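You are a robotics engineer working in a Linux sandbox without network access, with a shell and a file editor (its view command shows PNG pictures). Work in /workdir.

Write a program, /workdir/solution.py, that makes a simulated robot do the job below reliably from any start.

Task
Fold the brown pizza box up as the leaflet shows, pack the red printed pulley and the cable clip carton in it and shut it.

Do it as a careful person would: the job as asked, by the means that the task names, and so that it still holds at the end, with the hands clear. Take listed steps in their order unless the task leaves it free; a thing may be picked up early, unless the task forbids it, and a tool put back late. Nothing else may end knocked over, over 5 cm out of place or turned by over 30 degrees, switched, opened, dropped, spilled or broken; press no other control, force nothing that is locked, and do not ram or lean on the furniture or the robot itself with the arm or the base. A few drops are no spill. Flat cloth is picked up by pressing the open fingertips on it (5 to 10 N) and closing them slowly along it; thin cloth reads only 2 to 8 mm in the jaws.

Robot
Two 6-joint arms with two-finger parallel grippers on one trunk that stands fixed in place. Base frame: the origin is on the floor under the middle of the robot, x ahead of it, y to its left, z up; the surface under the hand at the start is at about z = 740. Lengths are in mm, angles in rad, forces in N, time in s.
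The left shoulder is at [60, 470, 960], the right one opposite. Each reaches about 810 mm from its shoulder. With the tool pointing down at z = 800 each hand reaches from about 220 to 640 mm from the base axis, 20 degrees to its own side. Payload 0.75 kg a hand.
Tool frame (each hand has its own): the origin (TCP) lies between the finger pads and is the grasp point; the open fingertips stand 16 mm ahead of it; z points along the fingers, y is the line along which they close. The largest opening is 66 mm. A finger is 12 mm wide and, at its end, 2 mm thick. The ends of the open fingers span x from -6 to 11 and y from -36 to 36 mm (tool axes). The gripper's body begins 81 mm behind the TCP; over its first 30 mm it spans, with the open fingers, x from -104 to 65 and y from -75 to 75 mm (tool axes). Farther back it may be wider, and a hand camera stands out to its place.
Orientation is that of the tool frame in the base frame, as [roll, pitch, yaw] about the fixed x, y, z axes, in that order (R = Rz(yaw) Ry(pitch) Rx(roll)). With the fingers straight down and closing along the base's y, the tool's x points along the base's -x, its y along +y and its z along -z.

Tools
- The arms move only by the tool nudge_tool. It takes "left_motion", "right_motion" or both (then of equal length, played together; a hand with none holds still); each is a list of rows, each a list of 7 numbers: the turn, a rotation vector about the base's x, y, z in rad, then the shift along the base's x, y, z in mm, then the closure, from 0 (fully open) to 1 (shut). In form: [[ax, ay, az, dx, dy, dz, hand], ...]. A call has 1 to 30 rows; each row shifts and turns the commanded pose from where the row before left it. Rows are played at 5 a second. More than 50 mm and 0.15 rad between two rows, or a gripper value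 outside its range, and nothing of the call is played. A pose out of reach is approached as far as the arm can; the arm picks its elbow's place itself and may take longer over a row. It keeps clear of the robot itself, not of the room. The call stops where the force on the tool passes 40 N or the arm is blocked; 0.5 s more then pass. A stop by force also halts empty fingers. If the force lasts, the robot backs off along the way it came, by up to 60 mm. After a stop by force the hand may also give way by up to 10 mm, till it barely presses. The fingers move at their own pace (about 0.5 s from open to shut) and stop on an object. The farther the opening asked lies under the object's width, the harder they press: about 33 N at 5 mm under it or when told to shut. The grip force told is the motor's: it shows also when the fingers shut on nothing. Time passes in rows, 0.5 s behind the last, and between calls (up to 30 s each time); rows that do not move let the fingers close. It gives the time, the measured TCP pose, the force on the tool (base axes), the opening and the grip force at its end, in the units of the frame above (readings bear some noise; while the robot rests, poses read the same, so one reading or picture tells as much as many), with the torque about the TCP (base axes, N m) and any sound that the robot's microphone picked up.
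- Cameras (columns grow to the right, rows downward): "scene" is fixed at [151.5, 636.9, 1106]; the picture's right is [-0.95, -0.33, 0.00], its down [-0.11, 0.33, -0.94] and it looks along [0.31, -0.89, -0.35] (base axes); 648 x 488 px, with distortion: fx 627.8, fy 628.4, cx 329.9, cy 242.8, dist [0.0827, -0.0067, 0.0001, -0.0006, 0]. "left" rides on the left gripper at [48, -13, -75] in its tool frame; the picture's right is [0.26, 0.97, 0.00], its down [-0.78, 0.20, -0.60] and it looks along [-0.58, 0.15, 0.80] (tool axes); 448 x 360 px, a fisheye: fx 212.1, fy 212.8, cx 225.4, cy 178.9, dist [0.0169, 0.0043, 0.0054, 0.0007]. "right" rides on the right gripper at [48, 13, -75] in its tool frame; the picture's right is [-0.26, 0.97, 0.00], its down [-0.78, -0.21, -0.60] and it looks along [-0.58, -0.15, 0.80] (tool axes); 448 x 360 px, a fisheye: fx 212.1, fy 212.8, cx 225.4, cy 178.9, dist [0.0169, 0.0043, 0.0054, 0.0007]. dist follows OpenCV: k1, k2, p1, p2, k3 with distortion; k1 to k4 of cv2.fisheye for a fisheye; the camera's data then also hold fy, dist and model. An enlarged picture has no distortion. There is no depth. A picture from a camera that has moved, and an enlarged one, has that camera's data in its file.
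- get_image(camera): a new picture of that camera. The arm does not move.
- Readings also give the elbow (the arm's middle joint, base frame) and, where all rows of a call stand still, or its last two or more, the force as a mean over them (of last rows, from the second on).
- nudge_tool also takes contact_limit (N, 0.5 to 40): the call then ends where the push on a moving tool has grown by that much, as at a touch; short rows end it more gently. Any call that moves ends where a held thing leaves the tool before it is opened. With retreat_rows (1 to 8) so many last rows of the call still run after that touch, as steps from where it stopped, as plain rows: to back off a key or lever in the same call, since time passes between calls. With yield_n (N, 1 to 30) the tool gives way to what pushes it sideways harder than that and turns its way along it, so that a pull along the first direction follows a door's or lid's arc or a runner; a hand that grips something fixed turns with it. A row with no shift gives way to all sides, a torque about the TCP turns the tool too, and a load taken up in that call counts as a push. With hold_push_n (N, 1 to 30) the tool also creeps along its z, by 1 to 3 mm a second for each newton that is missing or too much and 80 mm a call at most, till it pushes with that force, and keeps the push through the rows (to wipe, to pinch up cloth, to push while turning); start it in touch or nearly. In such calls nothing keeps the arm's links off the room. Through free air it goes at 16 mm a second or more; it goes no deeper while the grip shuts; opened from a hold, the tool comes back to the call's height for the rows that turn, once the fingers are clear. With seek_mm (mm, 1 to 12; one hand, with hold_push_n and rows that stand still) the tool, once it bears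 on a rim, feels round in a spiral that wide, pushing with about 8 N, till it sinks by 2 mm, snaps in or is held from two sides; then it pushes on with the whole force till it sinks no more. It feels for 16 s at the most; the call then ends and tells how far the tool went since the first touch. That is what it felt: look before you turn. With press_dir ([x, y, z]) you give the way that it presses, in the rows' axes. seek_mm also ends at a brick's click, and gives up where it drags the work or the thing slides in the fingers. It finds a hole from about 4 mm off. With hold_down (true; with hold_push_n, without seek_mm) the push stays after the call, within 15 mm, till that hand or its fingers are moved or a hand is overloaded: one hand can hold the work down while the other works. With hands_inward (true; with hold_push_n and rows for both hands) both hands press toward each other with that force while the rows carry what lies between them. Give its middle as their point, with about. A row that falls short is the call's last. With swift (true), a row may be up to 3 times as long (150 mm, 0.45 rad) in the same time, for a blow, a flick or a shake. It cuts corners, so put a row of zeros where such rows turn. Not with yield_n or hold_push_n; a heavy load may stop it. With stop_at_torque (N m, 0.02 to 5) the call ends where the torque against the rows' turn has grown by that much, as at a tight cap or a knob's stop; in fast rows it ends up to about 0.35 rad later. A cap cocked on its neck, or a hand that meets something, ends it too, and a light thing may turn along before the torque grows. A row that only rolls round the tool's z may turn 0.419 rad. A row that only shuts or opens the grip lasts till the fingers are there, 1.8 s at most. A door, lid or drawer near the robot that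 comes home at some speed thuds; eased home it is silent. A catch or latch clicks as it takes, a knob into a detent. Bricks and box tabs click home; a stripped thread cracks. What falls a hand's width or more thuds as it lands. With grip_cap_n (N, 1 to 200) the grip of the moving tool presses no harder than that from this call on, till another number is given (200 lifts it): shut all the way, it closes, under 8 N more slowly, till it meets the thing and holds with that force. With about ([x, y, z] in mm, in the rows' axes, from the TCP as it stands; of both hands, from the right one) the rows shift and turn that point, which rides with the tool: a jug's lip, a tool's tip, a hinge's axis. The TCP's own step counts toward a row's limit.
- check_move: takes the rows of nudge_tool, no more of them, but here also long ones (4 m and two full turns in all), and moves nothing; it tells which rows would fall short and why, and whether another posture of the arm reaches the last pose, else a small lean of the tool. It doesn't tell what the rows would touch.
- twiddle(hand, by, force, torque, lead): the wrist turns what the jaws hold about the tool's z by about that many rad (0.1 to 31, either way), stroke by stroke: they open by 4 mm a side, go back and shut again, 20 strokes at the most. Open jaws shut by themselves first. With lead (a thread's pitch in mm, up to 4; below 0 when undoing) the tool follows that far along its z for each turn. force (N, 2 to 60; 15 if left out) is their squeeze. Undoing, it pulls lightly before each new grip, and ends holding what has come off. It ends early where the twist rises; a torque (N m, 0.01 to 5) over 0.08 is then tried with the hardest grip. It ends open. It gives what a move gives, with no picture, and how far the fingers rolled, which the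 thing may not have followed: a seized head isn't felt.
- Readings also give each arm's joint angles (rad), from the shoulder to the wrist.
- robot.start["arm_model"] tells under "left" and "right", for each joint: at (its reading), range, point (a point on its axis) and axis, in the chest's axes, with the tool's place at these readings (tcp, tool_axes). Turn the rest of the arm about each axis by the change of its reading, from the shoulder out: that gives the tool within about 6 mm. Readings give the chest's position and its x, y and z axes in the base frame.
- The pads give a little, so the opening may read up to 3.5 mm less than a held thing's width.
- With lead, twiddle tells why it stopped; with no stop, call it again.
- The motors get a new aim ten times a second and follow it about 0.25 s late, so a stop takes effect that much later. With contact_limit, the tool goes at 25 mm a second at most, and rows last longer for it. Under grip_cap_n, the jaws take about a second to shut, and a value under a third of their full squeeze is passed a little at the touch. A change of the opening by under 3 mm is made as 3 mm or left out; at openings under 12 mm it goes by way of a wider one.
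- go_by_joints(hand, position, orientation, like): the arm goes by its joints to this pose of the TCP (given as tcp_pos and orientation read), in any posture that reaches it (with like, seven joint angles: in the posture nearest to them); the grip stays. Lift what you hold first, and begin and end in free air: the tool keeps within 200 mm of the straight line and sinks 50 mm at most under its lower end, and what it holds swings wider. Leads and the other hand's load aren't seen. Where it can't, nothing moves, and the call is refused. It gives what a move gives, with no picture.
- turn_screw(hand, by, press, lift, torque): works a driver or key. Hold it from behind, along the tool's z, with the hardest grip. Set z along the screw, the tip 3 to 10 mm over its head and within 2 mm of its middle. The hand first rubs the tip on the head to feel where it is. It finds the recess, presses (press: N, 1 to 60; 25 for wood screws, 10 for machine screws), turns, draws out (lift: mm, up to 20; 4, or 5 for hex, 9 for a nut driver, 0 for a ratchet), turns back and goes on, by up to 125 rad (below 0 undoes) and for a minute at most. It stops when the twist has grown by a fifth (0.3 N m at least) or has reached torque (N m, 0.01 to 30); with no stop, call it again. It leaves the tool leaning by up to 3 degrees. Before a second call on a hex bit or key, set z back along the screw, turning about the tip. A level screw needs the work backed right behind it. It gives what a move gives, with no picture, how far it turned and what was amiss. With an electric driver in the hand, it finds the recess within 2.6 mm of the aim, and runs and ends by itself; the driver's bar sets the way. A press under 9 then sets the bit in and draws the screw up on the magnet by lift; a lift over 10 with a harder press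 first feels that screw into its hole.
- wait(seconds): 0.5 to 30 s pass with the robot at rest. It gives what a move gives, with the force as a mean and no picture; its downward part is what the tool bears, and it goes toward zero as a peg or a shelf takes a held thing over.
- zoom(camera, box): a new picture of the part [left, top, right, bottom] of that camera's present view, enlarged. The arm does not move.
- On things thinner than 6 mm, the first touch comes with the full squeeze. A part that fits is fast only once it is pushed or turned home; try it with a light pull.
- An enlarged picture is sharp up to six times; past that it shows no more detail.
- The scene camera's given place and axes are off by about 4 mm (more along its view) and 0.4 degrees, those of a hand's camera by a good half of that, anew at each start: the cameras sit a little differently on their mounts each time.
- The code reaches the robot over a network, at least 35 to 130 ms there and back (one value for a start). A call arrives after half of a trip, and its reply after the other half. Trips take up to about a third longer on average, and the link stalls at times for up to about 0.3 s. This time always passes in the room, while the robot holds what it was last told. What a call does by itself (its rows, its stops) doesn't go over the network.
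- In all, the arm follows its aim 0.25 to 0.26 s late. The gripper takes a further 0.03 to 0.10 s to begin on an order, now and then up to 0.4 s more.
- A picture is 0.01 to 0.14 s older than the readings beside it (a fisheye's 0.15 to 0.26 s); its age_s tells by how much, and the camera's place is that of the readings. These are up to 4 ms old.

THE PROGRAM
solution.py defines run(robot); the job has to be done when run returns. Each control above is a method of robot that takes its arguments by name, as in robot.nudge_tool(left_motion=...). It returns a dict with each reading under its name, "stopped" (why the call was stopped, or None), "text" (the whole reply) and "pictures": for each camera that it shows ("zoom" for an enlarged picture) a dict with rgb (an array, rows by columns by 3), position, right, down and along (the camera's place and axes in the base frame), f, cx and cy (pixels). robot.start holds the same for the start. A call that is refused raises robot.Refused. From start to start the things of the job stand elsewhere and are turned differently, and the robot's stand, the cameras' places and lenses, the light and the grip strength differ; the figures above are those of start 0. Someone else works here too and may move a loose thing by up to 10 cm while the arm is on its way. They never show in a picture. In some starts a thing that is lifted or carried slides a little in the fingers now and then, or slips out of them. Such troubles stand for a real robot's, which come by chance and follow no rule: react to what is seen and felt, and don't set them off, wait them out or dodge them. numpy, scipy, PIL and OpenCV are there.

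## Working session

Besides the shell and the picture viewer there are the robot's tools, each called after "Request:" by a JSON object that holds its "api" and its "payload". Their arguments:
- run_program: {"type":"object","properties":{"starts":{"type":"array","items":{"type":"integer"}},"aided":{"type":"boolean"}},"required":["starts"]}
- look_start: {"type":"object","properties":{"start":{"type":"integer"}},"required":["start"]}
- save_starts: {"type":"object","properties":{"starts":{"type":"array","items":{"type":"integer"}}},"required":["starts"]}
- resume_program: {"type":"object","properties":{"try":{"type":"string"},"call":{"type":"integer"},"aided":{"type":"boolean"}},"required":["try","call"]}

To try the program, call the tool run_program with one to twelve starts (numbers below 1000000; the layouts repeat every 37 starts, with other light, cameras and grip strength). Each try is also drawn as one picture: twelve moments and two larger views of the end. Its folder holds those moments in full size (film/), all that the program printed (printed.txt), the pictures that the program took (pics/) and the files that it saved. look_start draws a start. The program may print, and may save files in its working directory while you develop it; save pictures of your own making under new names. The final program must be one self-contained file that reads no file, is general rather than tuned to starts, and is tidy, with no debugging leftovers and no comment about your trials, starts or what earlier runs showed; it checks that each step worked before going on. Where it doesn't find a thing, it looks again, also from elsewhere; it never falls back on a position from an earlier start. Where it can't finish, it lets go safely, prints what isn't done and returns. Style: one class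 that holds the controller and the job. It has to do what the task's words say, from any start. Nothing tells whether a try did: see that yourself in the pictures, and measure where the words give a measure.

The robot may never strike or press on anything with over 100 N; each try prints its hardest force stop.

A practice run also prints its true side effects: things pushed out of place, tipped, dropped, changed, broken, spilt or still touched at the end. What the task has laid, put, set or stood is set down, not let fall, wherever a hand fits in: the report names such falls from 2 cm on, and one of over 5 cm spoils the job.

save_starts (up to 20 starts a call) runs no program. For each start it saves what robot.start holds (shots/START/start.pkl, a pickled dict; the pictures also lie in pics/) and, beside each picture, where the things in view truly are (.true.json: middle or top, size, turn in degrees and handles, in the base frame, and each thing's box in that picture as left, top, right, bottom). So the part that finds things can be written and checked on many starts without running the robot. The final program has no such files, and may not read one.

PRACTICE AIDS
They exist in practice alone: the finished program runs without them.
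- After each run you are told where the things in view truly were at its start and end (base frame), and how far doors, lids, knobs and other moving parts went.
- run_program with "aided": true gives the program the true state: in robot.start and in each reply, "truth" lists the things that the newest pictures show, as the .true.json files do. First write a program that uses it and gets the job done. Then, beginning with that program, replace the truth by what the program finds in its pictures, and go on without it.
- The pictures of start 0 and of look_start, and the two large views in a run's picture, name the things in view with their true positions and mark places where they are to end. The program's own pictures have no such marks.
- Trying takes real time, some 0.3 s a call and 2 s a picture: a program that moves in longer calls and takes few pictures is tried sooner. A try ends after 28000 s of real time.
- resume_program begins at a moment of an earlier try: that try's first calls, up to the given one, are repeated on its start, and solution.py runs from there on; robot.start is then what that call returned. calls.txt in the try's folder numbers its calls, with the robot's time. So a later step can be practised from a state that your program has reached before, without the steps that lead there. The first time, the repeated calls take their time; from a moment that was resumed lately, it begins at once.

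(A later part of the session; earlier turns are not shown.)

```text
truly, at the end (base frame, mm): brown pizza box middle [380.0, 70.0, 741.0], turned -180.0 degrees; brown pizza box inside top [380.0, 68.0, 743.0], turned -180.0 degrees; brown pizza box wall top middle [380.0, 154.0, 791.0], turned to 82.9 degrees (shut 90.0, open 0.0); brown pizza box back wall middle [380.0, -18.0, 766.0], turned to 87.5 degrees (shut 90.0, open 0.0); brown pizza box front wall middle [380.0, 157.0, 766.0], turned to 89.5 degrees (shut 90.0, open 0.0); brown pizza box lid flap middle [380.0, 145.0, 771.0], turned to 87.3 degrees (shut 90.0, open 0.0); brown pizza box inner wall middle [380.0, 150.0, 767.0], turned to 96.2 degrees (shut 90.0, open 0.0); brown pizza box right back ear middle [326.0, -13.0, 766.0], turned to 89.9 degrees (shut 90.0, open 0.0); brown pizza box lid middle [380.0, 63.0, 791.0], turned to 92.4 degrees (shut 90.0, open 0.0); red scrap tray middle [455.0, 345.0, 754.0], turned -90.0 degrees; brown pizza box left side middle [462.0, 70.0, 766.0], turned to 89.2 degrees (shut 90.0, open 0.0); brown pizza box right lid wing middle [306.0, 66.0, 772.0], turned to 100.8 degrees (shut 90.0, open 0.0); brown pizza box right side middle [298.0, 70.0, 766.0], turned to 89.4 degrees (shut 90.0, open 0.0); black thumb nut middle [440.0, 488.0, 804.0], turned -90.0 degrees; white carrying handle middle [275.0, -495.0, 790.0], turned 0.0 degrees; grey handle holder middle [275.0, -495.0, 750.0], turned -90.0 degrees
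truly, parts that move: brown pizza box inner wall turns from 90 (shut) to 0 (open) degrees: 0 at the start, 0 to 100.3 on the way, 96.2 at the end; brown pizza box right front ear turns from 90 (shut) to 0 (open) degrees: -0 at the start, -9.8 to 140 on the way, 89.6 at the end; brown pizza box wall top turns from 90 (shut) to 0 (open) degrees: -0 at the start, -0 to 97.5 on the way, 82.9 at the end; brown pizza box right back ear turns from 90 (shut) to 0 (open) degrees: 0 at the start, -9.8 to 156.3 on the way, 89.9 at the end; brown pizza box front wall turns from 90 (shut) to 0 (open) degrees: -0 at the start, -1.1 to 90.6 on the way, 89.5 at the end; brown pizza box right lid wing turns from 90 (shut) to 0 (open) degrees: 0 at the start, 0 to 169.9 on the way, 100.8 at the end; brown pizza box right side turns from 90 (shut) to 0 (open) degrees: 0 at the start, 0 to 139.3 on the way, 89.4 at the end; brown pizza box back wall turns from 90 (shut) to 0 (open) degrees: -0 at the start, -0.2 to 90.6 on the way, 87.5 at the end
The box is folded, packed and shut.

start 68: the program ran to its end; ended at 688 s after 420 calls; force stops 0; side effects: none; picture: runs/082_start68/film.png
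truly, at the start (base frame, mm): brown pizza box middle [355.0, -114.0, 741.0], turned 162.0 degrees; red printed pulley middle [596.0, -43.0, 748.0], turned 67.0 degrees; brown pizza box inside top [354.0, -116.0, 743.0], turned 162.0 degrees; cable clip carton middle [560.0, -222.0, 748.0], turned 149.0 degrees; big white gear middle [440.0, 500.0, 808.0], turned -90.0 degrees; clogged drive shaft middle [455.0, 670.0, 779.0], turned -90.0 degrees; brown pizza box left lid wing middle [379.0, -353.0, 741.0], turned to 0.0 degrees (shut 90.0, open 0.0); green bearing cover middle [440.0, 500.0, 791.0], turned -90.0 degrees; brown pizza box left back ear middle [422.0, -252.0, 741.0], turned to 0.0 degrees (shut 90.0, open 0.0); orange shaft holder middle [455.0, 670.0, 747.0], turned -90.0 degrees; black thumb nut middle [440.0, 438.0, 804.0], turned -90.0 degrees; brown pizza box lid middle [288.0, -321.0, 741.0], turned to 0.0 degrees (shut 90.0, open 0.0); white carrying handle middle [275.0, -545.0, 790.0], turned 0.0 degrees; brown pizza box lid flap middle [257.0, -418.0, 741.0], turned to 0.0 degrees (shut 90.0, open 0.0); brown pizza box back wall middle [321.0, -220.0, 741.0], turned to -0.0 degrees (shut 90.0, open 0.0); brown pizza box left side middle [456.0, -146.0, 741.0], turned to 0.0 degrees (shut 90.0, open 0.0)
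truly, at the end (base frame, mm): brown pizza box inside top [373.0, 66.0, 743.0], turned -179.0 degrees; brown pizza box wall top middle [371.0, 151.0, 791.0], turned to 80.6 degrees (shut 90.0, open 0.0); brown pizza box back wall middle [375.0, -20.0, 766.0], turned to 87.5 degrees (shut 90.0, open 0.0); brown pizza box front wall middle [371.0, 154.0, 766.0], turned to 89.5 degrees (shut 90.0, open 0.0); brown pizza box lid flap middle [372.0, 143.0, 771.0], turned to 87.4 degrees (shut 90.0, open 0.0); brown pizza box inner wall middle [371.0, 147.0, 767.0], turned to 98.4 degrees (shut 90.0, open 0.0); red scrap tray middle [455.0, 295.0, 754.0], turned -90.0 degrees; brown pizza box lid middle [373.0, 60.0, 791.0], turned to 92.3 degrees (shut 90.0, open 0.0); black thumb nut middle [440.0, 438.0, 804.0], turned -90.0 degrees; brown pizza box right lid wing middle [300.0, 62.0, 772.0], turned to 100.3 degrees (shut 90.0, open 0.0); brown pizza box left side middle [455.0, 69.0, 766.0], turned to 89.2 degrees (shut 90.0, open 0.0); brown pizza box right side middle [291.0, 66.0, 766.0], turned to 89.2 degrees (shut 90.0, open 0.0); big white gear middle [440.0, 500.0, 808.0], turned -90.0 degrees; green bearing cover middle [440.0, 500.0, 791.0], turned -90.0 degrees; leaflet middle [764.0, -120.0, 873.0], turned -90.0 degrees; white carrying handle middle [275.0, -545.0, 790.0], turned 0.0 degrees
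truly, parts that move: brown pizza box left lid wing turns from 90 (shut) to 0 (open) degrees: 0 at the start, 0 to 168.6 on the way, 99.6 at the end; brown pizza box left back ear turns from 90 (shut) to 0 (open) degrees: 0 at the start, -2.4 to 165.1 on the way, 89.7 at the end; brown pizza box lid turns from 90 (shut) to 0 (open) degrees: 0 at the start, -1.2 to 92.3 on the way, 92.3 at the end; brown pizza box lid flap turns from 90 (shut) to 0 (open) degrees: 0 at the start, 0 to 124.2 on the way, 87.4 at the end; brown pizza box back wall turns from 90 (shut) to 0 (open) degrees: -0 at the start, -1.1 to 90.6 on the way, 87.5 at the end; brown pizza box left side turns from 90 (shut) to 0 (open) degrees: 0 at the start, 0 to 135.6 on the way, 89.2 at the end; brown pizza box inner wall turns from 90 (shut) to 0 (open) degrees: 0 at the start, 0 to 99.9 on the way, 98.4 at the end; brown pizza box wall top turns from 90 (shut) to 0 (open) degrees: -0 at the start, -0 to 92.9 on the way, 80.6 at the end
The box is folded, packed and shut.

start 83: the program ran to its end; ended at 1158 s after 893 calls; force stops 0; side effects: order pulley was dropped, not set down; red printed pulley was let fall 15 cm into its place; picture: runs/082_start83/film.png
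truly, at the start (base frame, mm): brown pizza box middle [393.0, 12.0, 741.0], turned 178.0 degrees; red printed pulley middle [570.0, -10.0, 748.0], turned 12.0 degrees; brown pizza box inside top [393.0, 10.0, 743.0], turned 178.0 degrees; cable clip carton middle [612.0, -105.0, 748.0], turned 76.0 degrees; brown pizza box back wall middle [389.0, -99.0, 741.0], turned to -0.0 degrees (shut 90.0, open 0.0); brown pizza box lid middle [386.0, -205.0, 741.0], turned to 0.0 degrees (shut 90.0, open 0.0); brown pizza box right lid wing middle [289.0, -205.0, 741.0], turned to 0.0 degrees (shut 90.0, open 0.0); brown pizza box left lid wing middle [481.0, -212.0, 741.0], turned to 0.0 degrees (shut 90.0, open 0.0); brown pizza box right back ear middle [283.0, -95.0, 741.0], turned to 0.0 degrees (shut 90.0, open 0.0); brown pizza box left back ear middle [495.0, -102.0, 741.0], turned to 0.0 degrees (shut 90.0, open 0.0); brown pizza box lid flap middle [382.0, -306.0, 741.0], turned to 0.0 degrees (shut 90.0, open 0.0); brown pizza box right side middle [287.0, 16.0, 741.0], turned to 0.0 degrees (shut 90.0, open 0.0); brown pizza box left side middle [499.0, 8.0, 741.0], turned to 0.0 degrees (shut 90.0, open 0.0); brown pizza box right front ear middle [291.0, 128.0, 741.0], turned to -0.0 degrees (shut 90.0, open 0.0); brown pizza box front wall middle [397.0, 123.0, 741.0], turned to -0.0 degrees (shut 90.0, open 0.0); brown pizza box wall top middle [397.0, 151.0, 741.0], turned to -0.0 degrees (shut 90.0, open 0.0)
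truly, at the end (base frame, mm): brown pizza box middle [338.0, -1.0, 741.0], turned 91.0 degrees; red printed pulley middle [208.0, -172.0, 748.0], turned 121.0 degrees; brown pizza box inside top [336.0, -1.0, 743.0], turned 91.0 degrees; cable clip carton middle [612.0, -105.0, 748.0], turned 76.0 degrees; brown pizza box left lid wing middle [190.0, -78.0, 858.0], turned to 99.5 degrees (shut 90.0, open 0.0); red scrap tray middle [455.0, 295.0, 754.0], turned -90.0 degrees; brown pizza box lid flap middle [142.0, -6.0, 933.0], turned to 57.9 degrees (shut 90.0, open 0.0); brown pizza box lid middle [174.0, -5.0, 845.0], turned to 16.2 degrees (shut 90.0, open 0.0); brown pizza box wall top middle [421.0, 0.0, 791.0], turned to 82.0 degrees (shut 90.0, open 0.0); brown pizza box right side middle [336.0, 80.0, 766.0], turned to 89.0 degrees (shut 90.0, open 0.0); brown pizza box left back ear middle [259.0, -58.0, 767.0], turned to 96.8 degrees (shut 90.0, open 0.0); brown pizza box front wall middle [425.0, 0.0, 766.0], turned to 89.5 degrees (shut 90.0, open 0.0); brown pizza box inner wall middle [418.0, 0.0, 767.0], turned to 97.1 degrees (shut 90.0, open 0.0); brown pizza box left side middle [340.0, -83.0, 766.0], turned to 88.8 degrees (shut 90.0, open 0.0); black thumb nut middle [440.0, 438.0, 804.0], turned -90.0 degrees; brown pizza box back wall middle [233.0, -4.0, 758.0], turned to 43.3 degrees (shut 90.0, open 0.0)
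truly, parts that move: brown pizza box back wall turns from 90 (shut) to 0 (open) degrees: -0 at the start, -0.3 to 90.6 on the way, 43.3 at the end; brown pizza box lid turns from 90 (shut) to 0 (open) degrees: 0 at the start, -1.2 to 35.4 on the way, 16.2 at the end; brown pizza box right lid wing turns from 90 (shut) to 0 (open) degrees: 0 at the start, 0 to 168.6 on the way, 100.2 at the end; brown pizza box left lid wing turns from 90 (shut) to 0 (open) degrees: 0 at the start, 0 to 167.9 on the way, 99.5 at the end; brown pizza box right back ear turns from 90 (shut) to 0 (open) degrees: 0 at the start, -5.4 to 153.2 on the way, 91 at the end; brown pizza box left back ear turns from 90 (shut) to 0 (open) degrees: 0 at the start, -1.8 to 162.8 on the way, 96.8 at the end; brown pizza box lid flap turns from 90 (shut) to 0 (open) degrees: 0 at the start, 0 to 121.8 on the way, 57.9 at the end; brown pizza box right side turns from 90 (shut) to 0 (open) degrees: 0 at the start, 0 to 137.2 on the way, 89 at the end
Trouble in trying to pack the pulley: the pulley is nowhere to be seen
Trouble in trying to pack the pulley: a hand fell short of its way
Trouble in trying to pack the pulley: a hand fell short of its way
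Trouble in trying to pack the pulley: the pulley can't be taken
Trouble in trying to pack the pulley: the pulley can't be taken
Not done: pack the pulley, pack the carton, shut the lid

start 84: the program ran to its end; ended at 714 s after 447 calls; force stops 1, the hardest at 40 N; side effects: none; picture: runs/082_start84/film.png
truly, at the start (base frame, mm): brown pizza box middle [323.0, -103.0, 741.0], turned 148.0 degrees; red printed pulley middle [548.0, 37.0, 748.0], turned 163.0 degrees; brown pizza box inside top [322.0, -105.0, 743.0], turned 148.0 degrees; cable clip carton middle [538.0, -215.0, 748.0], turned -80.0 degrees; brown pizza box right front ear middle [292.0, 48.0, 741.0], turned to -0.0 degrees (shut 90.0, open 0.0); brown pizza box inner wall middle [411.0, 38.0, 741.0], turned to -0.0 degrees (shut 90.0, open 0.0); brown pizza box wall top middle [396.0, 15.0, 741.0], turned to -0.0 degrees (shut 90.0, open 0.0); brown pizza box left back ear middle [354.0, -253.0, 741.0], turned to 0.0 degrees (shut 90.0, open 0.0); brown pizza box front wall middle [381.0, -9.0, 741.0], turned to -0.0 degrees (shut 90.0, open 0.0); brown pizza box left lid wing middle [288.0, -341.0, 741.0], turned to 0.0 degrees (shut 90.0, open 0.0); brown pizza box right side middle [233.0, -47.0, 741.0], turned to 0.0 degrees (shut 90.0, open 0.0); white carrying handle middle [275.0, -545.0, 790.0], turned 0.0 degrees; brown pizza box left side middle [413.0, -159.0, 741.0], turned to -0.0 degrees (shut 90.0, open 0.0); brown pizza box left front ear middle [472.0, -64.0, 741.0], turned to -0.0 degrees (shut 90.0, open 0.0); brown pizza box lid middle [208.0, -288.0, 741.0], turned to -0.0 degrees (shut 90.0, open 0.0); brown pizza box back wall middle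 [264.0, -198.0, 741.0], turned to -0.0 degrees (shut 90.0, open 0.0)
truly, at the end (base frame, mm): brown pizza box wall top middle [375.0, 158.0, 791.0], turned to 85.6 degrees (shut 90.0, open 0.0); brown pizza box back wall middle [373.0, -13.0, 766.0], turned to 87.6 degrees (shut 90.0, open 0.0); brown pizza box front wall middle [375.0, 162.0, 766.0], turned to 89.4 degrees (shut 90.0, open 0.0); brown pizza box lid flap middle [375.0, 150.0, 771.0], turned to 87.3 degrees (shut 90.0, open 0.0); brown pizza box inner wall middle [375.0, 154.0, 767.0], turned to 93.5 degrees (shut 90.0, open 0.0); red scrap tray middle [455.0, 295.0, 754.0], turned -90.0 degrees; brown pizza box lid middle [374.0, 68.0, 791.0], turned to 92.3 degrees (shut 90.0, open 0.0); black thumb nut middle [440.0, 438.0, 804.0], turned -90.0 degrees; brown pizza box right lid wing middle [301.0, 72.0, 772.0], turned to 102.2 degrees (shut 90.0, open 0.0); brown pizza box left side middle [456.0, 74.0, 766.0], turned to 89.2 degrees (shut 90.0, open 0.0); brown pizza box right side middle [292.0, 76.0, 766.0], turned to 89.2 degrees (shut 90.0, open 0.0); big white gear middle [440.0, 500.0, 808.0], turned -90.0 degrees; green bearing cover middle [440.0, 500.0, 791.0], turned -90.0 degrees; leaflet middle [759.0, -114.0, 873.0], turned -84.0 degrees; white carrying handle middle [275.0, -545.0, 790.0], turned 0.0 degrees; grey handle holder middle [275.0, -545.0, 750.0], turned -90.0 degrees
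truly, parts that move: brown pizza box right front ear turns from 90 (shut) to 0 (open) degrees: -0 at the start, -6.5 to 133.6 on the way, 89.6 at the end; brown pizza box inner wall turns from 90 (shut) to 0 (open) degrees: -0 at the start, -0 to 99.4 on the way, 93.5 at the end; brown pizza box wall top turns from 90 (shut) to 0 (open) degrees: -0 at the start, -0 to 96.7 on the way, 85.6 at the end; brown pizza box left back ear turns from 90 (shut) to 0 (open) degrees: 0 at the start, -2.4 to 161.1 on the way, 89.6 at the end; brown pizza box front wall turns from 90 (shut) to 0 (open) degrees: -0 at the start, -2.4 to 90.5 on the way, 89.4 at the end; brown pizza box left lid wing turns from 90 (shut) to 0 (open) degrees: 0 at the start, 0 to 170.6 on the way, 100.8 at the end; brown pizza box right side turns from 90 (shut) to 0 (open) degrees: 0 at the start, 0 to 137.7 on the way, 89.2 at the end; brown pizza box left side turns from 90 (shut) to 0 (open) degrees: -0 at the start, -0 to 135.6 on the way, 89.2 at the end
Trouble in trying to fold the near wall up: stopped in row 3 (right hand): the force on the tool passed its limit at 40 N (the readings are from after the stop); the commanded pose is now the measured one
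The box is folded, packed and shut.

start 85: the program ran to its end; ended at 703 s after 452 calls; force stops 0; side effects: none; picture: runs/082_start85/film.png
truly, at the start (base frame, mm): brown pizza box middle [378.0, -65.0, 741.0], turned -152.0 degrees; red printed pulley middle [586.0, 10.0, 748.0], turned -51.0 degrees; brown pizza box inside top [379.0, -66.0, 743.0], turned -152.0 degrees; cable clip carton middle [575.0, 118.0, 748.0], turned -126.0 degrees; brown pizza box back wall middle [430.0, -163.0, 741.0], turned to -0.0 degrees (shut 90.0, open 0.0); brown pizza box right back ear middle [335.0, -212.0, 741.0], turned to 0.0 degrees (shut 90.0, open 0.0); brown pizza box right side middle [284.0, -114.0, 741.0], turned to 0.0 degrees (shut 90.0, open 0.0); brown pizza box left back ear middle [523.0, -114.0, 741.0], turned to 0.0 degrees (shut 90.0, open 0.0); brown pizza box left side middle [472.0, -15.0, 741.0], turned to 0.0 degrees (shut 90.0, open 0.0); brown pizza box lid middle [479.0, -257.0, 741.0], turned to 0.0 degrees (shut 90.0, open 0.0); brown pizza box left front ear middle [420.0, 84.0, 741.0], turned to -0.0 degrees (shut 90.0, open 0.0); brown pizza box right lid wing middle [395.0, -305.0, 741.0], turned to 0.0 degrees (shut 90.0, open 0.0); brown pizza box inner wall middle [301.0, 83.0, 741.0], turned to 0.0 degrees (shut 90.0, open 0.0); brown pizza box front wall middle [326.0, 34.0, 741.0], turned to -0.0 degrees (shut 90.0, open 0.0); brown pizza box wall top middle [314.0, 59.0, 741.0], turned to -0.0 degrees (shut 90.0, open 0.0); brown pizza box left lid wing middle [565.0, -215.0, 741.0], turned to 0.0 degrees (shut 90.0, open 0.0)
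truly, at the end (base frame, mm): brown pizza box inside top [373.0, 74.0, 743.0], turned -179.0 degrees; brown pizza box wall top middle [373.0, 159.0, 791.0], turned to 81.3 degrees (shut 90.0, open 0.0); brown pizza box back wall middle [374.0, -12.0, 766.0], turned to 87.6 degrees (shut 90.0, open 0.0); brown pizza box front wall middle [373.0, 162.0, 766.0], turned to 89.5 degrees (shut 90.0, open 0.0); brown pizza box lid flap middle [373.0, 151.0, 770.0], turned to 87.1 degrees (shut 90.0, open 0.0); brown pizza box inner wall middle [373.0, 155.0, 767.0], turned to 97.7 degrees (shut 90.0, open 0.0); brown pizza box lid middle [373.0, 68.0, 790.0], turned to 92.6 degrees (shut 90.0, open 0.0); red scrap tray middle [505.0, 295.0, 754.0], turned -90.0 degrees; brown pizza box left side middle [455.0, 76.0, 766.0], turned to 89.2 degrees (shut 90.0, open 0.0); brown pizza box right lid wing middle [300.0, 71.0, 772.0], turned to 100.8 degrees (shut 90.0, open 0.0); brown pizza box right side middle [292.0, 75.0, 766.0], turned to 89.2 degrees (shut 90.0, open 0.0); black thumb nut middle [490.0, 438.0, 804.0], turned -90.0 degrees; big white gear middle [490.0, 500.0, 808.0], turned -90.0 degrees; green bearing cover middle [490.0, 500.0, 791.0], turned -90.0 degrees; white carrying handle middle [325.0, -545.0, 790.0], turned 0.0 degrees; grey handle holder middle [325.0, -545.0, 750.0], turned -90.0 degrees
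truly, parts that move: brown pizza box back wall turns from 90 (shut) to 0 (open) degrees: -0 at the start, -0.4 to 90.6 on the way, 87.6 at the end; brown pizza box right back ear turns from 90 (shut) to 0 (open) degrees: 0 at the start, -9 to 158.8 on the way, 90.7 at the end; brown pizza box right side turns from 90 (shut) to 0 (open) degrees: 0 at the start, 0 to 138.9 on the way, 89.2 at the end; brown pizza box left back ear turns from 90 (shut) to 0 (open) degrees: 0 at the start, -4.5 to 155.5 on the way, 90.8 at the end; brown pizza box left side turns from 90 (shut) to 0 (open) degrees: 0 at the start, 0 to 136.7 on the way, 89.2 at the end; brown pizza box lid turns from 90 (shut) to 0 (open) degrees: 0 at the start, -1.2 to 92.6 on the way, 92.6 at the end; brown pizza box left front ear turns from 90 (shut) to 0 (open) degrees: -0 at the start, -4.5 to 140.1 on the way, 89.6 at the end; brown pizza box right lid wing turns from 90 (shut) to 0 (open) degrees: 0 at the start, 0 to 169.9 on the way, 100.8 at the end
The box is folded, packed and shut.

start 86: the program ran to its end; ended at 731 s after 457 calls; force stops 1, the hardest at 42 N; side effects: none; picture: runs/082_start86/film.png
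truly, at the start (base frame, mm): brown pizza box middle [372.0, 20.0, 741.0], turned -175.0 degrees; red printed pulley middle [637.0, 84.0, 748.0], turned 101.0 degrees; brown pizza box inside top [372.0, 18.0, 743.0], turned -175.0 degrees; cable clip carton middle [573.0, -159.0, 748.0], turned 92.0 degrees; brown pizza box lid middle [391.0, -196.0, 741.0], turned to 0.0 degrees (shut 90.0, open 0.0); brown pizza box right lid wing middle [296.0, -208.0, 741.0], turned to 0.0 degrees (shut 90.0, open 0.0); brown pizza box lid flap middle [400.0, -297.0, 741.0], turned to 0.0 degrees (shut 90.0, open 0.0); brown pizza box back wall middle [382.0, -91.0, 741.0], turned to -0.0 degrees (shut 90.0, open 0.0); brown pizza box left lid wing middle [487.0, -191.0, 741.0], turned to 0.0 degrees (shut 90.0, open 0.0); brown pizza box right back ear middle [276.0, -100.0, 741.0], turned to 0.0 degrees (shut 90.0, open 0.0); brown pizza box front wall middle [362.0, 131.0, 741.0], turned to -0.0 degrees (shut 90.0, open 0.0); brown pizza box wall top middle [360.0, 159.0, 741.0], turned to -0.0 degrees (shut 90.0, open 0.0); brown pizza box left back ear middle [487.0, -81.0, 741.0], turned to 0.0 degrees (shut 90.0, open 0.0); brown pizza box inner wall middle [357.0, 186.0, 741.0], turned to 0.0 degrees (shut 90.0, open 0.0); brown pizza box right front ear middle [256.0, 123.0, 741.0], turned to -0.0 degrees (shut 90.0, open 0.0); white carrying handle middle [325.0, -445.0, 790.0], turned 0.0 degrees
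truly, at the end (base frame, mm): brown pizza box middle [382.0, 74.0, 741.0], turned -180.0 degrees; brown pizza box inside top [382.0, 72.0, 743.0], turned -180.0 degrees; brown pizza box wall top middle [381.0, 157.0, 791.0], turned to 82.1 degrees (shut 90.0, open 0.0); brown pizza box back wall middle [382.0, -14.0, 766.0], turned to 87.5 degrees (shut 90.0, open 0.0); brown pizza box front wall middle [381.0, 161.0, 766.0], turned to 89.5 degrees (shut 90.0, open 0.0); brown pizza box lid flap middle [381.0, 149.0, 771.0], turned to 87.3 degrees (shut 90.0, open 0.0); brown pizza box inner wall middle [381.0, 153.0, 767.0], turned to 97.0 degrees (shut 90.0, open 0.0); brown pizza box lid middle [382.0, 67.0, 791.0], turned to 92.3 degrees (shut 90.0, open 0.0); brown pizza box right lid wing middle [309.0, 69.0, 772.0], turned to 101.9 degrees (shut 90.0, open 0.0); brown pizza box left side middle [464.0, 74.0, 766.0], turned to 89.2 degrees (shut 90.0, open 0.0); brown pizza box right side middle [300.0, 73.0, 766.0], turned to 89.2 degrees (shut 90.0, open 0.0); red scrap tray middle [505.0, 395.0, 754.0], turned -90.0 degrees; white carrying handle middle [325.0, -445.0, 790.0], turned 0.0 degrees; grey handle holder middle [325.0, -445.0, 750.0], turned -90.0 degrees; black thumb nut middle [490.0, 538.0, 804.0], turned -90.0 degrees; teal caddy middle [495.0, -491.0, 757.0], turned -90.0 degrees
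truly, parts that move: brown pizza box lid turns from 90 (shut) to 0 (open) degrees: 0 at the start, -0.1 to 92.3 on the way, 92.3 at the end; brown pizza box right lid wing turns from 90 (shut) to 0 (open) degrees: 0 at the start, 0 to 172 on the way, 101.9 at the end; brown pizza box lid flap turns from 90 (shut) to 0 (open) degrees: 0 at the start, 0 to 122.5 on the way, 87.3 at the end; brown pizza box back wall turns from 90 (shut) to 0 (open) degrees: -0 at the start, -0.3 to 90.6 on the way, 87.5 at the end; brown pizza box left lid wing turns from 90 (shut) to 0 (open) degrees: 0 at the start, 0 to 169.9 on the way, 100.1 at the end; brown pizza box right back ear turns from 90 (shut) to 0 (open) degrees: 0 at the start, -10.2 to 154.1 on the way, 89.6 at the end; brown pizza box front wall turns from 90 (shut) to 0 (open) degrees: -0 at the start, -0.8 to 90.5 on the way, 89.5 at the end; brown pizza box wall top turns from 90 (shut) to 0 (open) degrees: -0 at the start, -0 to 97.3 on the way, 82.1 at the end
Trouble in trying to fold the near wing in: stopped in row 2 (right hand): the force on the tool passed its limit at 42 N (the readings are from after the stop); the commanded pose is now the measured one
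The box is folded, packed and shut.

start 87: the program ran to its end; ended at 673 s after 422 calls; force stops 0; side effects: none; picture: runs/082_start87/film.png
truly, at the start (base frame, mm): brown pizza box middle [344.0, -58.0, 741.0], turned 155.0 degrees; red printed pulley middle [570.0, 86.0, 748.0], turned -120.0 degrees; brown pizza box inside top [343.0, -60.0, 743.0], turned 155.0 degrees; cable clip carton middle [559.0, -170.0, 748.0], turned -4.0 degrees; clogged drive shaft middle [455.0, 670.0, 779.0], turned -90.0 degrees; orange shaft holder middle [455.0, 670.0, 747.0], turned -90.0 degrees; big white gear middle [440.0, 500.0, 808.0], turned -90.0 degrees; green bearing cover middle [440.0, 500.0, 791.0], turned -90.0 degrees; black thumb nut middle [440.0, 438.0, 804.0], turned -90.0 degrees; brown pizza box back wall middle [298.0, -160.0, 741.0], turned to -0.0 degrees (shut 90.0, open 0.0); brown pizza box left back ear middle [394.0, -203.0, 741.0], turned to 0.0 degrees (shut 90.0, open 0.0); brown pizza box lid middle [253.0, -256.0, 741.0], turned to -0.0 degrees (shut 90.0, open 0.0); brown pizza box right back ear middle [201.0, -115.0, 741.0], turned to 0.0 degrees (shut 90.0, open 0.0); brown pizza box left side middle [440.0, -103.0, 741.0], turned to -0.0 degrees (shut 90.0, open 0.0); brown pizza box left lid wing middle [339.0, -299.0, 741.0], turned to 0.0 degrees (shut 90.0, open 0.0); brown pizza box right side middle [247.0, -14.0, 741.0], turned to 0.0 degrees (shut 90.0, open 0.0)
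truly, at the end (base frame, mm): brown pizza box inside top [379.0, 71.0, 743.0], turned -178.0 degrees; brown pizza box wall top middle [377.0, 156.0, 791.0], turned to 81.7 degrees (shut 90.0, open 0.0); brown pizza box back wall middle [382.0, -15.0, 766.0], turned to 87.8 degrees (shut 90.0, open 0.0); brown pizza box front wall middle [377.0, 160.0, 766.0], turned to 89.5 degrees (shut 90.0, open 0.0); brown pizza box inner wall middle [377.0, 153.0, 767.0], turned to 97.3 degrees (shut 90.0, open 0.0); brown pizza box lid flap middle [377.0, 148.0, 767.0], turned to 86.4 degrees (shut 90.0, open 0.0); red scrap tray middle [455.0, 295.0, 754.0], turned -90.0 degrees; brown pizza box lid middle [379.0, 66.0, 789.0], turned to 93.4 degrees (shut 90.0, open 0.0); black thumb nut middle [440.0, 438.0, 804.0], turned -90.0 degrees; brown pizza box left side middle [461.0, 75.0, 766.0], turned to 89.4 degrees (shut 90.0, open 0.0); brown pizza box right lid wing middle [306.0, 67.0, 770.0], turned to 102.0 degrees (shut 90.0, open 0.0); brown pizza box right side middle [298.0, 70.0, 766.0], turned to 89.4 degrees (shut 90.0, open 0.0); big white gear middle [440.0, 500.0, 808.0], turned -90.0 degrees; green bearing cover middle [440.0, 500.0, 791.0], turned -90.0 degrees; leaflet middle [763.0, -168.0, 873.0], turned -87.0 degrees; white carrying handle middle [275.0, -545.0, 790.0], turned 0.0 degrees
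truly, parts that move: brown pizza box back wall turns from 90 (shut) to 0 (open) degrees: -0 at the start, -0.1 to 90.6 on the way, 87.8 at the end; brown pizza box left back ear turns from 90 (shut) to 0 (open) degrees: 0 at the start, -0.8 to 162.1 on the way, 90 at the end; brown pizza box lid turns from 90 (shut) to 0 (open) degrees: -0 at the start, -1.3 to 93.4 on the way, 93.4 at the end; brown pizza box right back ear turns from 90 (shut) to 0 (open) degrees: 0 at the start, -12.4 to 150.5 on the way, 89.9 at the end; brown pizza box left side turns from 90 (shut) to 0 (open) degrees: -0 at the start, -0 to 134.6 on the way, 89.4 at the end; brown pizza box left lid wing turns from 90 (shut) to 0 (open) degrees: 0 at the start, 0 to 169.1 on the way, 99.9 at the end; brown pizza box right side turns from 90 (shut) to 0 (open) degrees: 0 at the start, 0 to 140.5 on the way, 89.4 at the end; brown pizza box inner wall turns from 90 (shut) to 0 (open) degrees: 0 at the start, 0 to 102.9 on the way, 97.3 at the end
The box is folded, packed and shut.

start 88: the program ran to its end; ended at 810 s after 523 calls; force stops 2, the hardest at 40 N; side effects: none; picture: runs/082_start88/film.png
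truly, at the start (base frame, mm): brown pizza box middle [377.0, -5.0, 741.0], turned -169.0 degrees; red printed pulley middle [580.0, -26.0, 748.0], turned -105.0 degrees; brown pizza box inside top [377.0, -7.0, 743.0], turned -169.0 degrees; cable clip carton middle [594.0, 149.0, 748.0], turned -119.0 degrees; brown pizza box inner wall middle [346.0, 158.0, 741.0], turned to 0.0 degrees (shut 90.0, open 0.0); brown pizza box wall top middle [351.0, 131.0, 741.0], turned to -0.0 degrees (shut 90.0, open 0.0); brown pizza box front wall middle [356.0, 104.0, 741.0], turned to -0.0 degrees (shut 90.0, open 0.0); brown pizza box left front ear middle [460.0, 125.0, 741.0], turned to -0.0 degrees (shut 90.0, open 0.0); brown pizza box right front ear middle [252.0, 86.0, 741.0], turned to -0.0 degrees (shut 90.0, open 0.0); brown pizza box right back ear middle [293.0, -134.0, 741.0], turned to 0.0 degrees (shut 90.0, open 0.0); brown pizza box right lid wing middle [324.0, -240.0, 741.0], turned to 0.0 degrees (shut 90.0, open 0.0); brown pizza box left side middle [481.0, 14.0, 741.0], turned to 0.0 degrees (shut 90.0, open 0.0); brown pizza box back wall middle [398.0, -115.0, 741.0], turned to -0.0 degrees (shut 90.0, open 0.0); brown pizza box lid middle [417.0, -219.0, 741.0], turned to 0.0 degrees (shut 90.0, open 0.0); brown pizza box right side middle [273.0, -25.0, 741.0], turned to 0.0 degrees (shut 90.0, open 0.0); red scrap tray middle [455.0, 395.0, 754.0], turned -90.0 degrees
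truly, at the end (base frame, mm): brown pizza box middle [373.0, 73.0, 741.0], turned 179.0 degrees; brown pizza box inside top [373.0, 71.0, 743.0], turned 179.0 degrees; brown pizza box wall top middle [374.0, 156.0, 791.0], turned to 82.2 degrees (shut 90.0, open 0.0); brown pizza box back wall middle [372.0, -15.0, 766.0], turned to 87.9 degrees (shut 90.0, open 0.0); brown pizza box front wall middle [374.0, 160.0, 766.0], turned to 89.5 degrees (shut 90.0, open 0.0); brown pizza box lid flap middle [374.0, 148.0, 770.0], turned to 87.5 degrees (shut 90.0, open 0.0); brown pizza box right back ear middle [318.0, -10.0, 766.0], turned to 90.2 degrees (shut 90.0, open 0.0); brown pizza box inner wall middle [374.0, 153.0, 767.0], turned to 96.9 degrees (shut 90.0, open 0.0); brown pizza box lid middle [373.0, 66.0, 790.0], turned to 92.2 degrees (shut 90.0, open 0.0); brown pizza box right lid wing middle [300.0, 70.0, 772.0], turned to 102.0 degrees (shut 90.0, open 0.0); brown pizza box left side middle [455.0, 72.0, 766.0], turned to 89.2 degrees (shut 90.0, open 0.0); brown pizza box right side middle [291.0, 74.0, 766.0], turned to 89.2 degrees (shut 90.0, open 0.0); red scrap tray middle [455.0, 395.0, 754.0], turned -90.0 degrees; white carrying handle middle [275.0, -445.0, 790.0], turned 0.0 degrees; grey handle holder middle [275.0, -445.0, 750.0], turned -90.0 degrees; black thumb nut middle [440.0, 538.0, 804.0], turned -90.0 degrees
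truly, parts that move: brown pizza box inner wall turns from 90 (shut) to 0 (open) degrees: 0 at the start, 0 to 99.8 on the way, 96.9 at the end; brown pizza box wall top turns from 90 (shut) to 0 (open) degrees: -0 at the start, -0.1 to 97.2 on the way, 82.2 at the end; brown pizza box front wall turns from 90 (shut) to 0 (open) degrees: -0 at the start, -2.5 to 90.1 on the way, 89.5 at the end; brown pizza box left front ear turns from 90 (shut) to 0 (open) degrees: -0 at the start, -4.8 to 138.1 on the way, 89.6 at the end; brown pizza box right front ear turns from 90 (shut) to 0 (open) degrees: -0 at the start, -6 to 139.2 on the way, 89.6 at the end; brown pizza box right back ear turns from 90 (shut) to 0 (open) degrees: 0 at the start, -6 to 160.1 on the way, 90.2 at the end; brown pizza box right lid wing turns from 90 (shut) to 0 (open) degrees: 0 at the start, 0 to 172 on the way, 102 at the end; brown pizza box left side turns from 90 (shut) to 0 (open) degrees: 0 at the start, 0 to 136.8 on the way, 89.2 at the end
Trouble in trying to fold the near wall up: stopped in row 4 (right hand): the force on the tool passed its limit at 40 N (the readings are from after the stop); the commanded pose is now the measured one
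Trouble in trying to fold the near wall up: stopped in row 3 (right hand): the force on the tool passed its limit at 40 N (the readings are from after the stop); the commanded pose is now the measured one
Trouble in trying to fold the near wing in: the near wing does not stand
The box is folded, packed and shut.

start 111: the program ran to its end; ended at 714 s after 451 calls; force stops 0; side effects: none; picture: runs/082_start111/film.png
truly, at the start (base frame, mm): brown pizza box middle [380.0, -54.0, 741.0], turned -156.0 degrees; red printed pulley middle [580.0, 16.0, 748.0], turned 78.0 degrees; brown pizza box inside top [381.0, -55.0, 743.0], turned -156.0 degrees; cable clip carton middle [602.0, -98.0, 748.0], turned 87.0 degrees; brown pizza box wall top middle [324.0, 74.0, 741.0], turned to -0.0 degrees (shut 90.0, open 0.0); brown pizza box inner wall middle [313.0, 99.0, 741.0], turned to 0.0 degrees (shut 90.0, open 0.0); brown pizza box front wall middle [335.0, 48.0, 741.0], turned to -0.0 degrees (shut 90.0, open 0.0); brown pizza box left front ear middle [432.0, 92.0, 741.0], turned to -0.0 degrees (shut 90.0, open 0.0); brown pizza box right front ear middle [238.0, 7.0, 741.0], turned to -0.0 degrees (shut 90.0, open 0.0); brown pizza box left side middle [477.0, -11.0, 741.0], turned to 0.0 degrees (shut 90.0, open 0.0); brown pizza box right back ear middle [327.0, -198.0, 741.0], turned to 0.0 degrees (shut 90.0, open 0.0); brown pizza box right side middle [283.0, -96.0, 741.0], turned to 0.0 degrees (shut 90.0, open 0.0); brown pizza box back wall middle [425.0, -155.0, 741.0], turned to -0.0 degrees (shut 90.0, open 0.0); brown pizza box right lid wing middle [381.0, -294.0, 741.0], turned to 0.0 degrees (shut 90.0, open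 0.0); brown pizza box lid middle [467.0, -253.0, 741.0], turned to 0.0 degrees (shut 90.0, open 0.0); brown pizza box left back ear middle [522.0, -112.0, 741.0], turned to 0.0 degrees (shut 90.0, open 0.0)
truly, at the end (base frame, mm): brown pizza box wall top middle [376.0, 158.0, 791.0], turned to 82.7 degrees (shut 90.0, open 0.0); brown pizza box back wall middle [377.0, -13.0, 766.0], turned to 87.8 degrees (shut 90.0, open 0.0); brown pizza box front wall middle [376.0, 162.0, 766.0], turned to 89.5 degrees (shut 90.0, open 0.0); brown pizza box lid flap middle [377.0, 150.0, 772.0], turned to 87.8 degrees (shut 90.0, open 0.0); brown pizza box inner wall middle [377.0, 154.0, 767.0], turned to 96.4 degrees (shut 90.0, open 0.0); red scrap tray middle [455.0, 345.0, 754.0], turned -90.0 degrees; brown pizza box lid middle [377.0, 68.0, 791.0], turned to 91.8 degrees (shut 90.0, open 0.0); brown pizza box right lid wing middle [304.0, 71.0, 772.0], turned to 102.3 degrees (shut 90.0, open 0.0); brown pizza box left side middle [459.0, 75.0, 766.0], turned to 89.2 degrees (shut 90.0, open 0.0); brown pizza box right side middle [295.0, 74.0, 766.0], turned to 89.2 degrees (shut 90.0, open 0.0); black thumb nut middle [440.0, 488.0, 804.0], turned -90.0 degrees; white carrying handle middle [275.0, -495.0, 790.0], turned 0.0 degrees; big white gear middle [440.0, 550.0, 808.0], turned -90.0 degrees; green bearing cover middle [440.0, 550.0, 791.0], turned -90.0 degrees; grey handle holder middle [275.0, -495.0, 750.0], turned -90.0 degrees; new drive shaft middle [440.0, 550.0, 790.0], turned -90.0 degrees
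truly, parts that move: brown pizza box wall top turns from 90 (shut) to 0 (open) degrees: -0 at the start, -0 to 97.4 on the way, 82.7 at the end; brown pizza box inner wall turns from 90 (shut) to 0 (open) degrees: 0 at the start, 0 to 100.3 on the way, 96.4 at the end; brown pizza box front wall turns from 90 (shut) to 0 (open) degrees: -0 at the start, -0.1 to 90.5 on the way, 89.5 at the end; brown pizza box left front ear turns from 90 (shut) to 0 (open) degrees: -0 at the start, -3.1 to 135.9 on the way, 89.6 at the end; brown pizza box right front ear turns from 90 (shut) to 0 (open) degrees: -0 at the start, -4.8 to 141.2 on the way, 89.6 at the end; brown pizza box left side turns from 90 (shut) to 0 (open) degrees: 0 at the start, 0 to 136 on the way, 89.2 at the end; brown pizza box right back ear turns from 90 (shut) to 0 (open) degrees: 0 at the start, -4.8 to 156.5 on the way, 90.1 at the end; brown pizza box right side turns from 90 (shut) to 0 (open) degrees: 0 at the start, 0 to 136.9 on the way, 89.2 at the end
The box is folded, packed and shut.

start 112: the program ran to its end; ended at 680 s after 423 calls; force stops 0; side effects: none; picture: runs/082_start112/film.png
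truly, at the start (base frame, mm): brown pizza box middle [387.0, 10.0, 741.0], turned -167.0 degrees; red printed pulley middle [596.0, -76.0, 748.0], turned -171.0 degrees; brown pizza box inside top [388.0, 8.0, 743.0], turned -167.0 degrees; cable clip carton middle [587.0, 59.0, 748.0], turned -170.0 degrees; brown pizza box right back ear middle [308.0, -121.0, 741.0], turned to 0.0 degrees (shut 90.0, open 0.0); brown pizza box right lid wing middle [342.0, -226.0, 741.0], turned to 0.0 degrees (shut 90.0, open 0.0); brown pizza box back wall middle [412.0, -99.0, 741.0], turned to -0.0 degrees (shut 90.0, open 0.0); brown pizza box inner wall middle [351.0, 172.0, 741.0], turned to 0.0 degrees (shut 90.0, open 0.0); brown pizza box wall top middle [357.0, 146.0, 741.0], turned to -0.0 degrees (shut 90.0, open 0.0); brown pizza box front wall middle [363.0, 118.0, 741.0], turned to -0.0 degrees (shut 90.0, open 0.0); brown pizza box lid middle [435.0, -202.0, 741.0], turned to 0.0 degrees (shut 90.0, open 0.0); brown pizza box right front ear middle [259.0, 96.0, 741.0], turned to -0.0 degrees (shut 90.0, open 0.0); brown pizza box right side middle [284.0, -13.0, 741.0], turned to 0.0 degrees (shut 90.0, open 0.0); brown pizza box left front ear middle [466.0, 143.0, 741.0], turned to -0.0 degrees (shut 90.0, open 0.0); brown pizza box left back ear middle [515.0, -75.0, 741.0], turned to 0.0 degrees (shut 90.0, open 0.0); red scrap tray middle [455.0, 295.0, 754.0], turned -90.0 degrees
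truly, at the end (base frame, mm): brown pizza box middle [378.0, 71.0, 741.0], turned -179.0 degrees; brown pizza box wall top middle [377.0, 155.0, 791.0], turned to 82.5 degrees (shut 90.0, open 0.0); brown pizza box back wall middle [380.0, -16.0, 766.0], turned to 87.5 degrees (shut 90.0, open 0.0); brown pizza box lid flap middle [377.0, 146.0, 772.0], turned to 87.5 degrees (shut 90.0, open 0.0); brown pizza box front wall middle [377.0, 158.0, 766.0], turned to 89.5 degrees (shut 90.0, open 0.0); brown pizza box inner wall middle [377.0, 151.0, 767.0], turned to 96.6 degrees (shut 90.0, open 0.0); red scrap tray middle [455.0, 295.0, 754.0], turned -90.0 degrees; brown pizza box lid middle [378.0, 64.0, 791.0], turned to 92.1 degrees (shut 90.0, open 0.0); black thumb nut middle [440.0, 438.0, 804.0], turned -90.0 degrees; brown pizza box right lid wing middle [305.0, 66.0, 773.0], turned to 102.2 degrees (shut 90.0, open 0.0); brown pizza box left side middle [460.0, 72.0, 766.0], turned to 89.2 degrees (shut 90.0, open 0.0); brown pizza box right side middle [296.0, 70.0, 766.0], turned to 89.2 degrees (shut 90.0, open 0.0); big white gear middle [440.0, 500.0, 808.0], turned -90.0 degrees; green bearing cover middle [440.0, 500.0, 791.0], turned -90.0 degrees; leaflet middle [752.0, -63.0, 873.0], turned -88.0 degrees; white carrying handle middle [275.0, -545.0, 790.0], turned 0.0 degrees
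truly, parts that move: brown pizza box right back ear turns from 90 (shut) to 0 (open) degrees: 0 at the start, -9.3 to 154.5 on the way, 89.6 at the end; brown pizza box right lid wing turns from 90 (shut) to 0 (open) degrees: 0 at the start, 0 to 172 on the way, 102.2 at the end; brown pizza box back wall turns from 90 (shut) to 0 (open) degrees: -0 at the start, -0.5 to 90.6 on the way, 87.5 at the end; brown pizza box inner wall turns from 90 (shut) to 0 (open) degrees: 0 at the start, 0 to 100.4 on the way, 96.6 at the end; brown pizza box wall top turns from 90 (shut) to 0 (open) degrees: -0 at the start, -0 to 97.3 on the way, 82.5 at the end; brown pizza box front wall turns from 90 (shut) to 0 (open) degrees: -0 at the start, -1.2 to 90.5 on the way, 89.5 at the end; brown pizza box lid turns from 90 (shut) to 0 (open) degrees: 0 at the start, -1.1 to 92.1 on the way, 92.1 at the end; brown pizza box right front ear turns from 90 (shut) to 0 (open) degrees: -0 at the start, -9.3 to 137.7 on the way, 89.6 at the end
The box is folded, packed and shut.
```

```bash
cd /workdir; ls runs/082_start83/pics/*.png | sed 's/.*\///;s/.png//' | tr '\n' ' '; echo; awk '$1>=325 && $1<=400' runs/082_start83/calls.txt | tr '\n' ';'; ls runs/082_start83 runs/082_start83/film
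```

```text
000_left 000_right 000_scene 003_left 004_right 008_left 012_right 015_left 016_right 027_left 028_right 039_left 063_left 076_left 077_right 086_left 110_left 121_right 135_right 139_right 147_left 160_left 176_left 185_left 190_left 197_left 207_right 229_right 234_left 241_left 252_right 274_right 285_right 306_right 316_right 328_right 331_right 344_left 345_right 348_left 355_left 358_left 361_right 365_right 374_right 377_right 387_right 391_left 394_right 397_left 401_right 405_left 409_right 413_left 418_right 422_left 426_right 430_left 434_right 444_left 445_right 449_left 452_right 455_left 459_right 463_left 467_right 471_left 475_right 487_left 488_right 491_left 494_right 497_left 501_right 505_left 509_right 513_left 518_right 529_left 530_right 533_left 536_right 539_left 543_right 547_left 552_right 556_left 560_right 564_right 567_left 570_right 573_left 577_right 581_left 585_right 590_left 594_right 598_right 601_left 604_right 607_left 611_right 615_left 619_right 623_left 627_right 632_right 635_left 638_right 641_left 645_right 649_left 653_right 657_left 661_right 665_right 668_left 672_right 675_left 679_right 683_left 687_right 691_left 695_right 699_right 702_left 705_right 708_left 712_right 717_left 721_right 725_left 729_right 733_right 743_left 744_right 747_left 750_right 753_left 757_right 762_left 766_right 770_left 774_right 778_right 781_left 784_right 787_left 791_right 795_left 799_right 803_left 807_right 812_right 815_left 818_right 821_left 825_right 829_left 833_right 837_left 841_right 845_right 848_left 851_right 854_left 858_right 863_left 867_right 871_left 875_right 879_right 882_left 885_right 888_left 892_right 896_left 900_right 904_left 908_right 912_right 915_left 919_right 922_left 926_right 930_left 934_right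 938_left 942_right 946_right 
325 543.5 s nudge_tool;326 544.9 s nudge_tool;327 549.3 s nudge_tool;328 551.5 s nudge_tool;329 552.6 s wait;330 552.7 s get_image;331 554.2 s nudge_tool;332 555.3 s wait;333 555.4 s get_image;334 556.4 s nudge_tool;335 558.0 s nudge_tool;336 559.8 s nudge_tool;337 563.1 s nudge_tool;338 564.5 s nudge_tool;339 566.1 s nudge_tool;340 569.1 s nudge_tool;341 570.2 s wait;342 570.3 s get_image;343 573.6 s nudge_tool;344 574.4 s nudge_tool;345 575.5 s wait;346 575.6 s get_image;347 576.4 s nudge_tool;348 577.5 s wait;349 577.6 s get_image;350 579.9 s nudge_tool;351 581.0 s wait;352 581.1 s get_image;353 583.1 s nudge_tool;354 585.1 s nudge_tool;355 586.2 s wait;356 586.3 s get_image;357 588.4 s nudge_tool;358 589.8 s nudge_tool;359 590.9 s wait;360 591.0 s get_image;361 592.0 s nudge_tool;362 593.0 s nudge_tool;363 594.1 s wait;364 594.2 s get_image;365 595.5 s nudge_tool;366 596.9 s nudge_tool;367 598.0 s wait;368 598.1 s get_image;369 599.4 s nudge_tool;370 600.6 s nudge_tool;371 601.7 s wait;372 601.8 s get_image;373 603.0 s nudge_tool;374 604.7 s nudge_tool;375 605.8 s wait;376 605.9 s get_image;377 607.4 s nudge_tool;378 608.8 s nudge_tool;379 609.9 s wait;380 610.0 s get_image;381 611.4 s nudge_tool;382 613.0 s nudge_tool;383 614.1 s wait;384 614.2 s get_image;385 615.4 s nudge_tool;386 616.6 s nudge_tool;387 617.7 s wait;388 617.8 s get_image;389 619.0 s nudge_tool;390 620.5 s nudge_tool;391 621.7 s nudge_tool;392 622.9 s nudge_tool;393 624.1 s nudge_tool;394 625.3 s nudge_tool;395 626.5 s nudge_tool;396 627.7 s nudge_tool;397 628.8 s wait;398 628.9 s get_image;399 629.0 s get_image;400 630.9 s nudge_tool;runs/082_start83:
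calls.txt
film
film.png
pics
printed.txt
solution.py

runs/082_start83/film:
00_0s.png
01_40s.png
02_83s.png
03_138s.png
04_199s.png
05_282s.png
06_388s.png
07_538s.png
08_701s.png
09_864s.png
10_1011s.png
11_1158s.png
```

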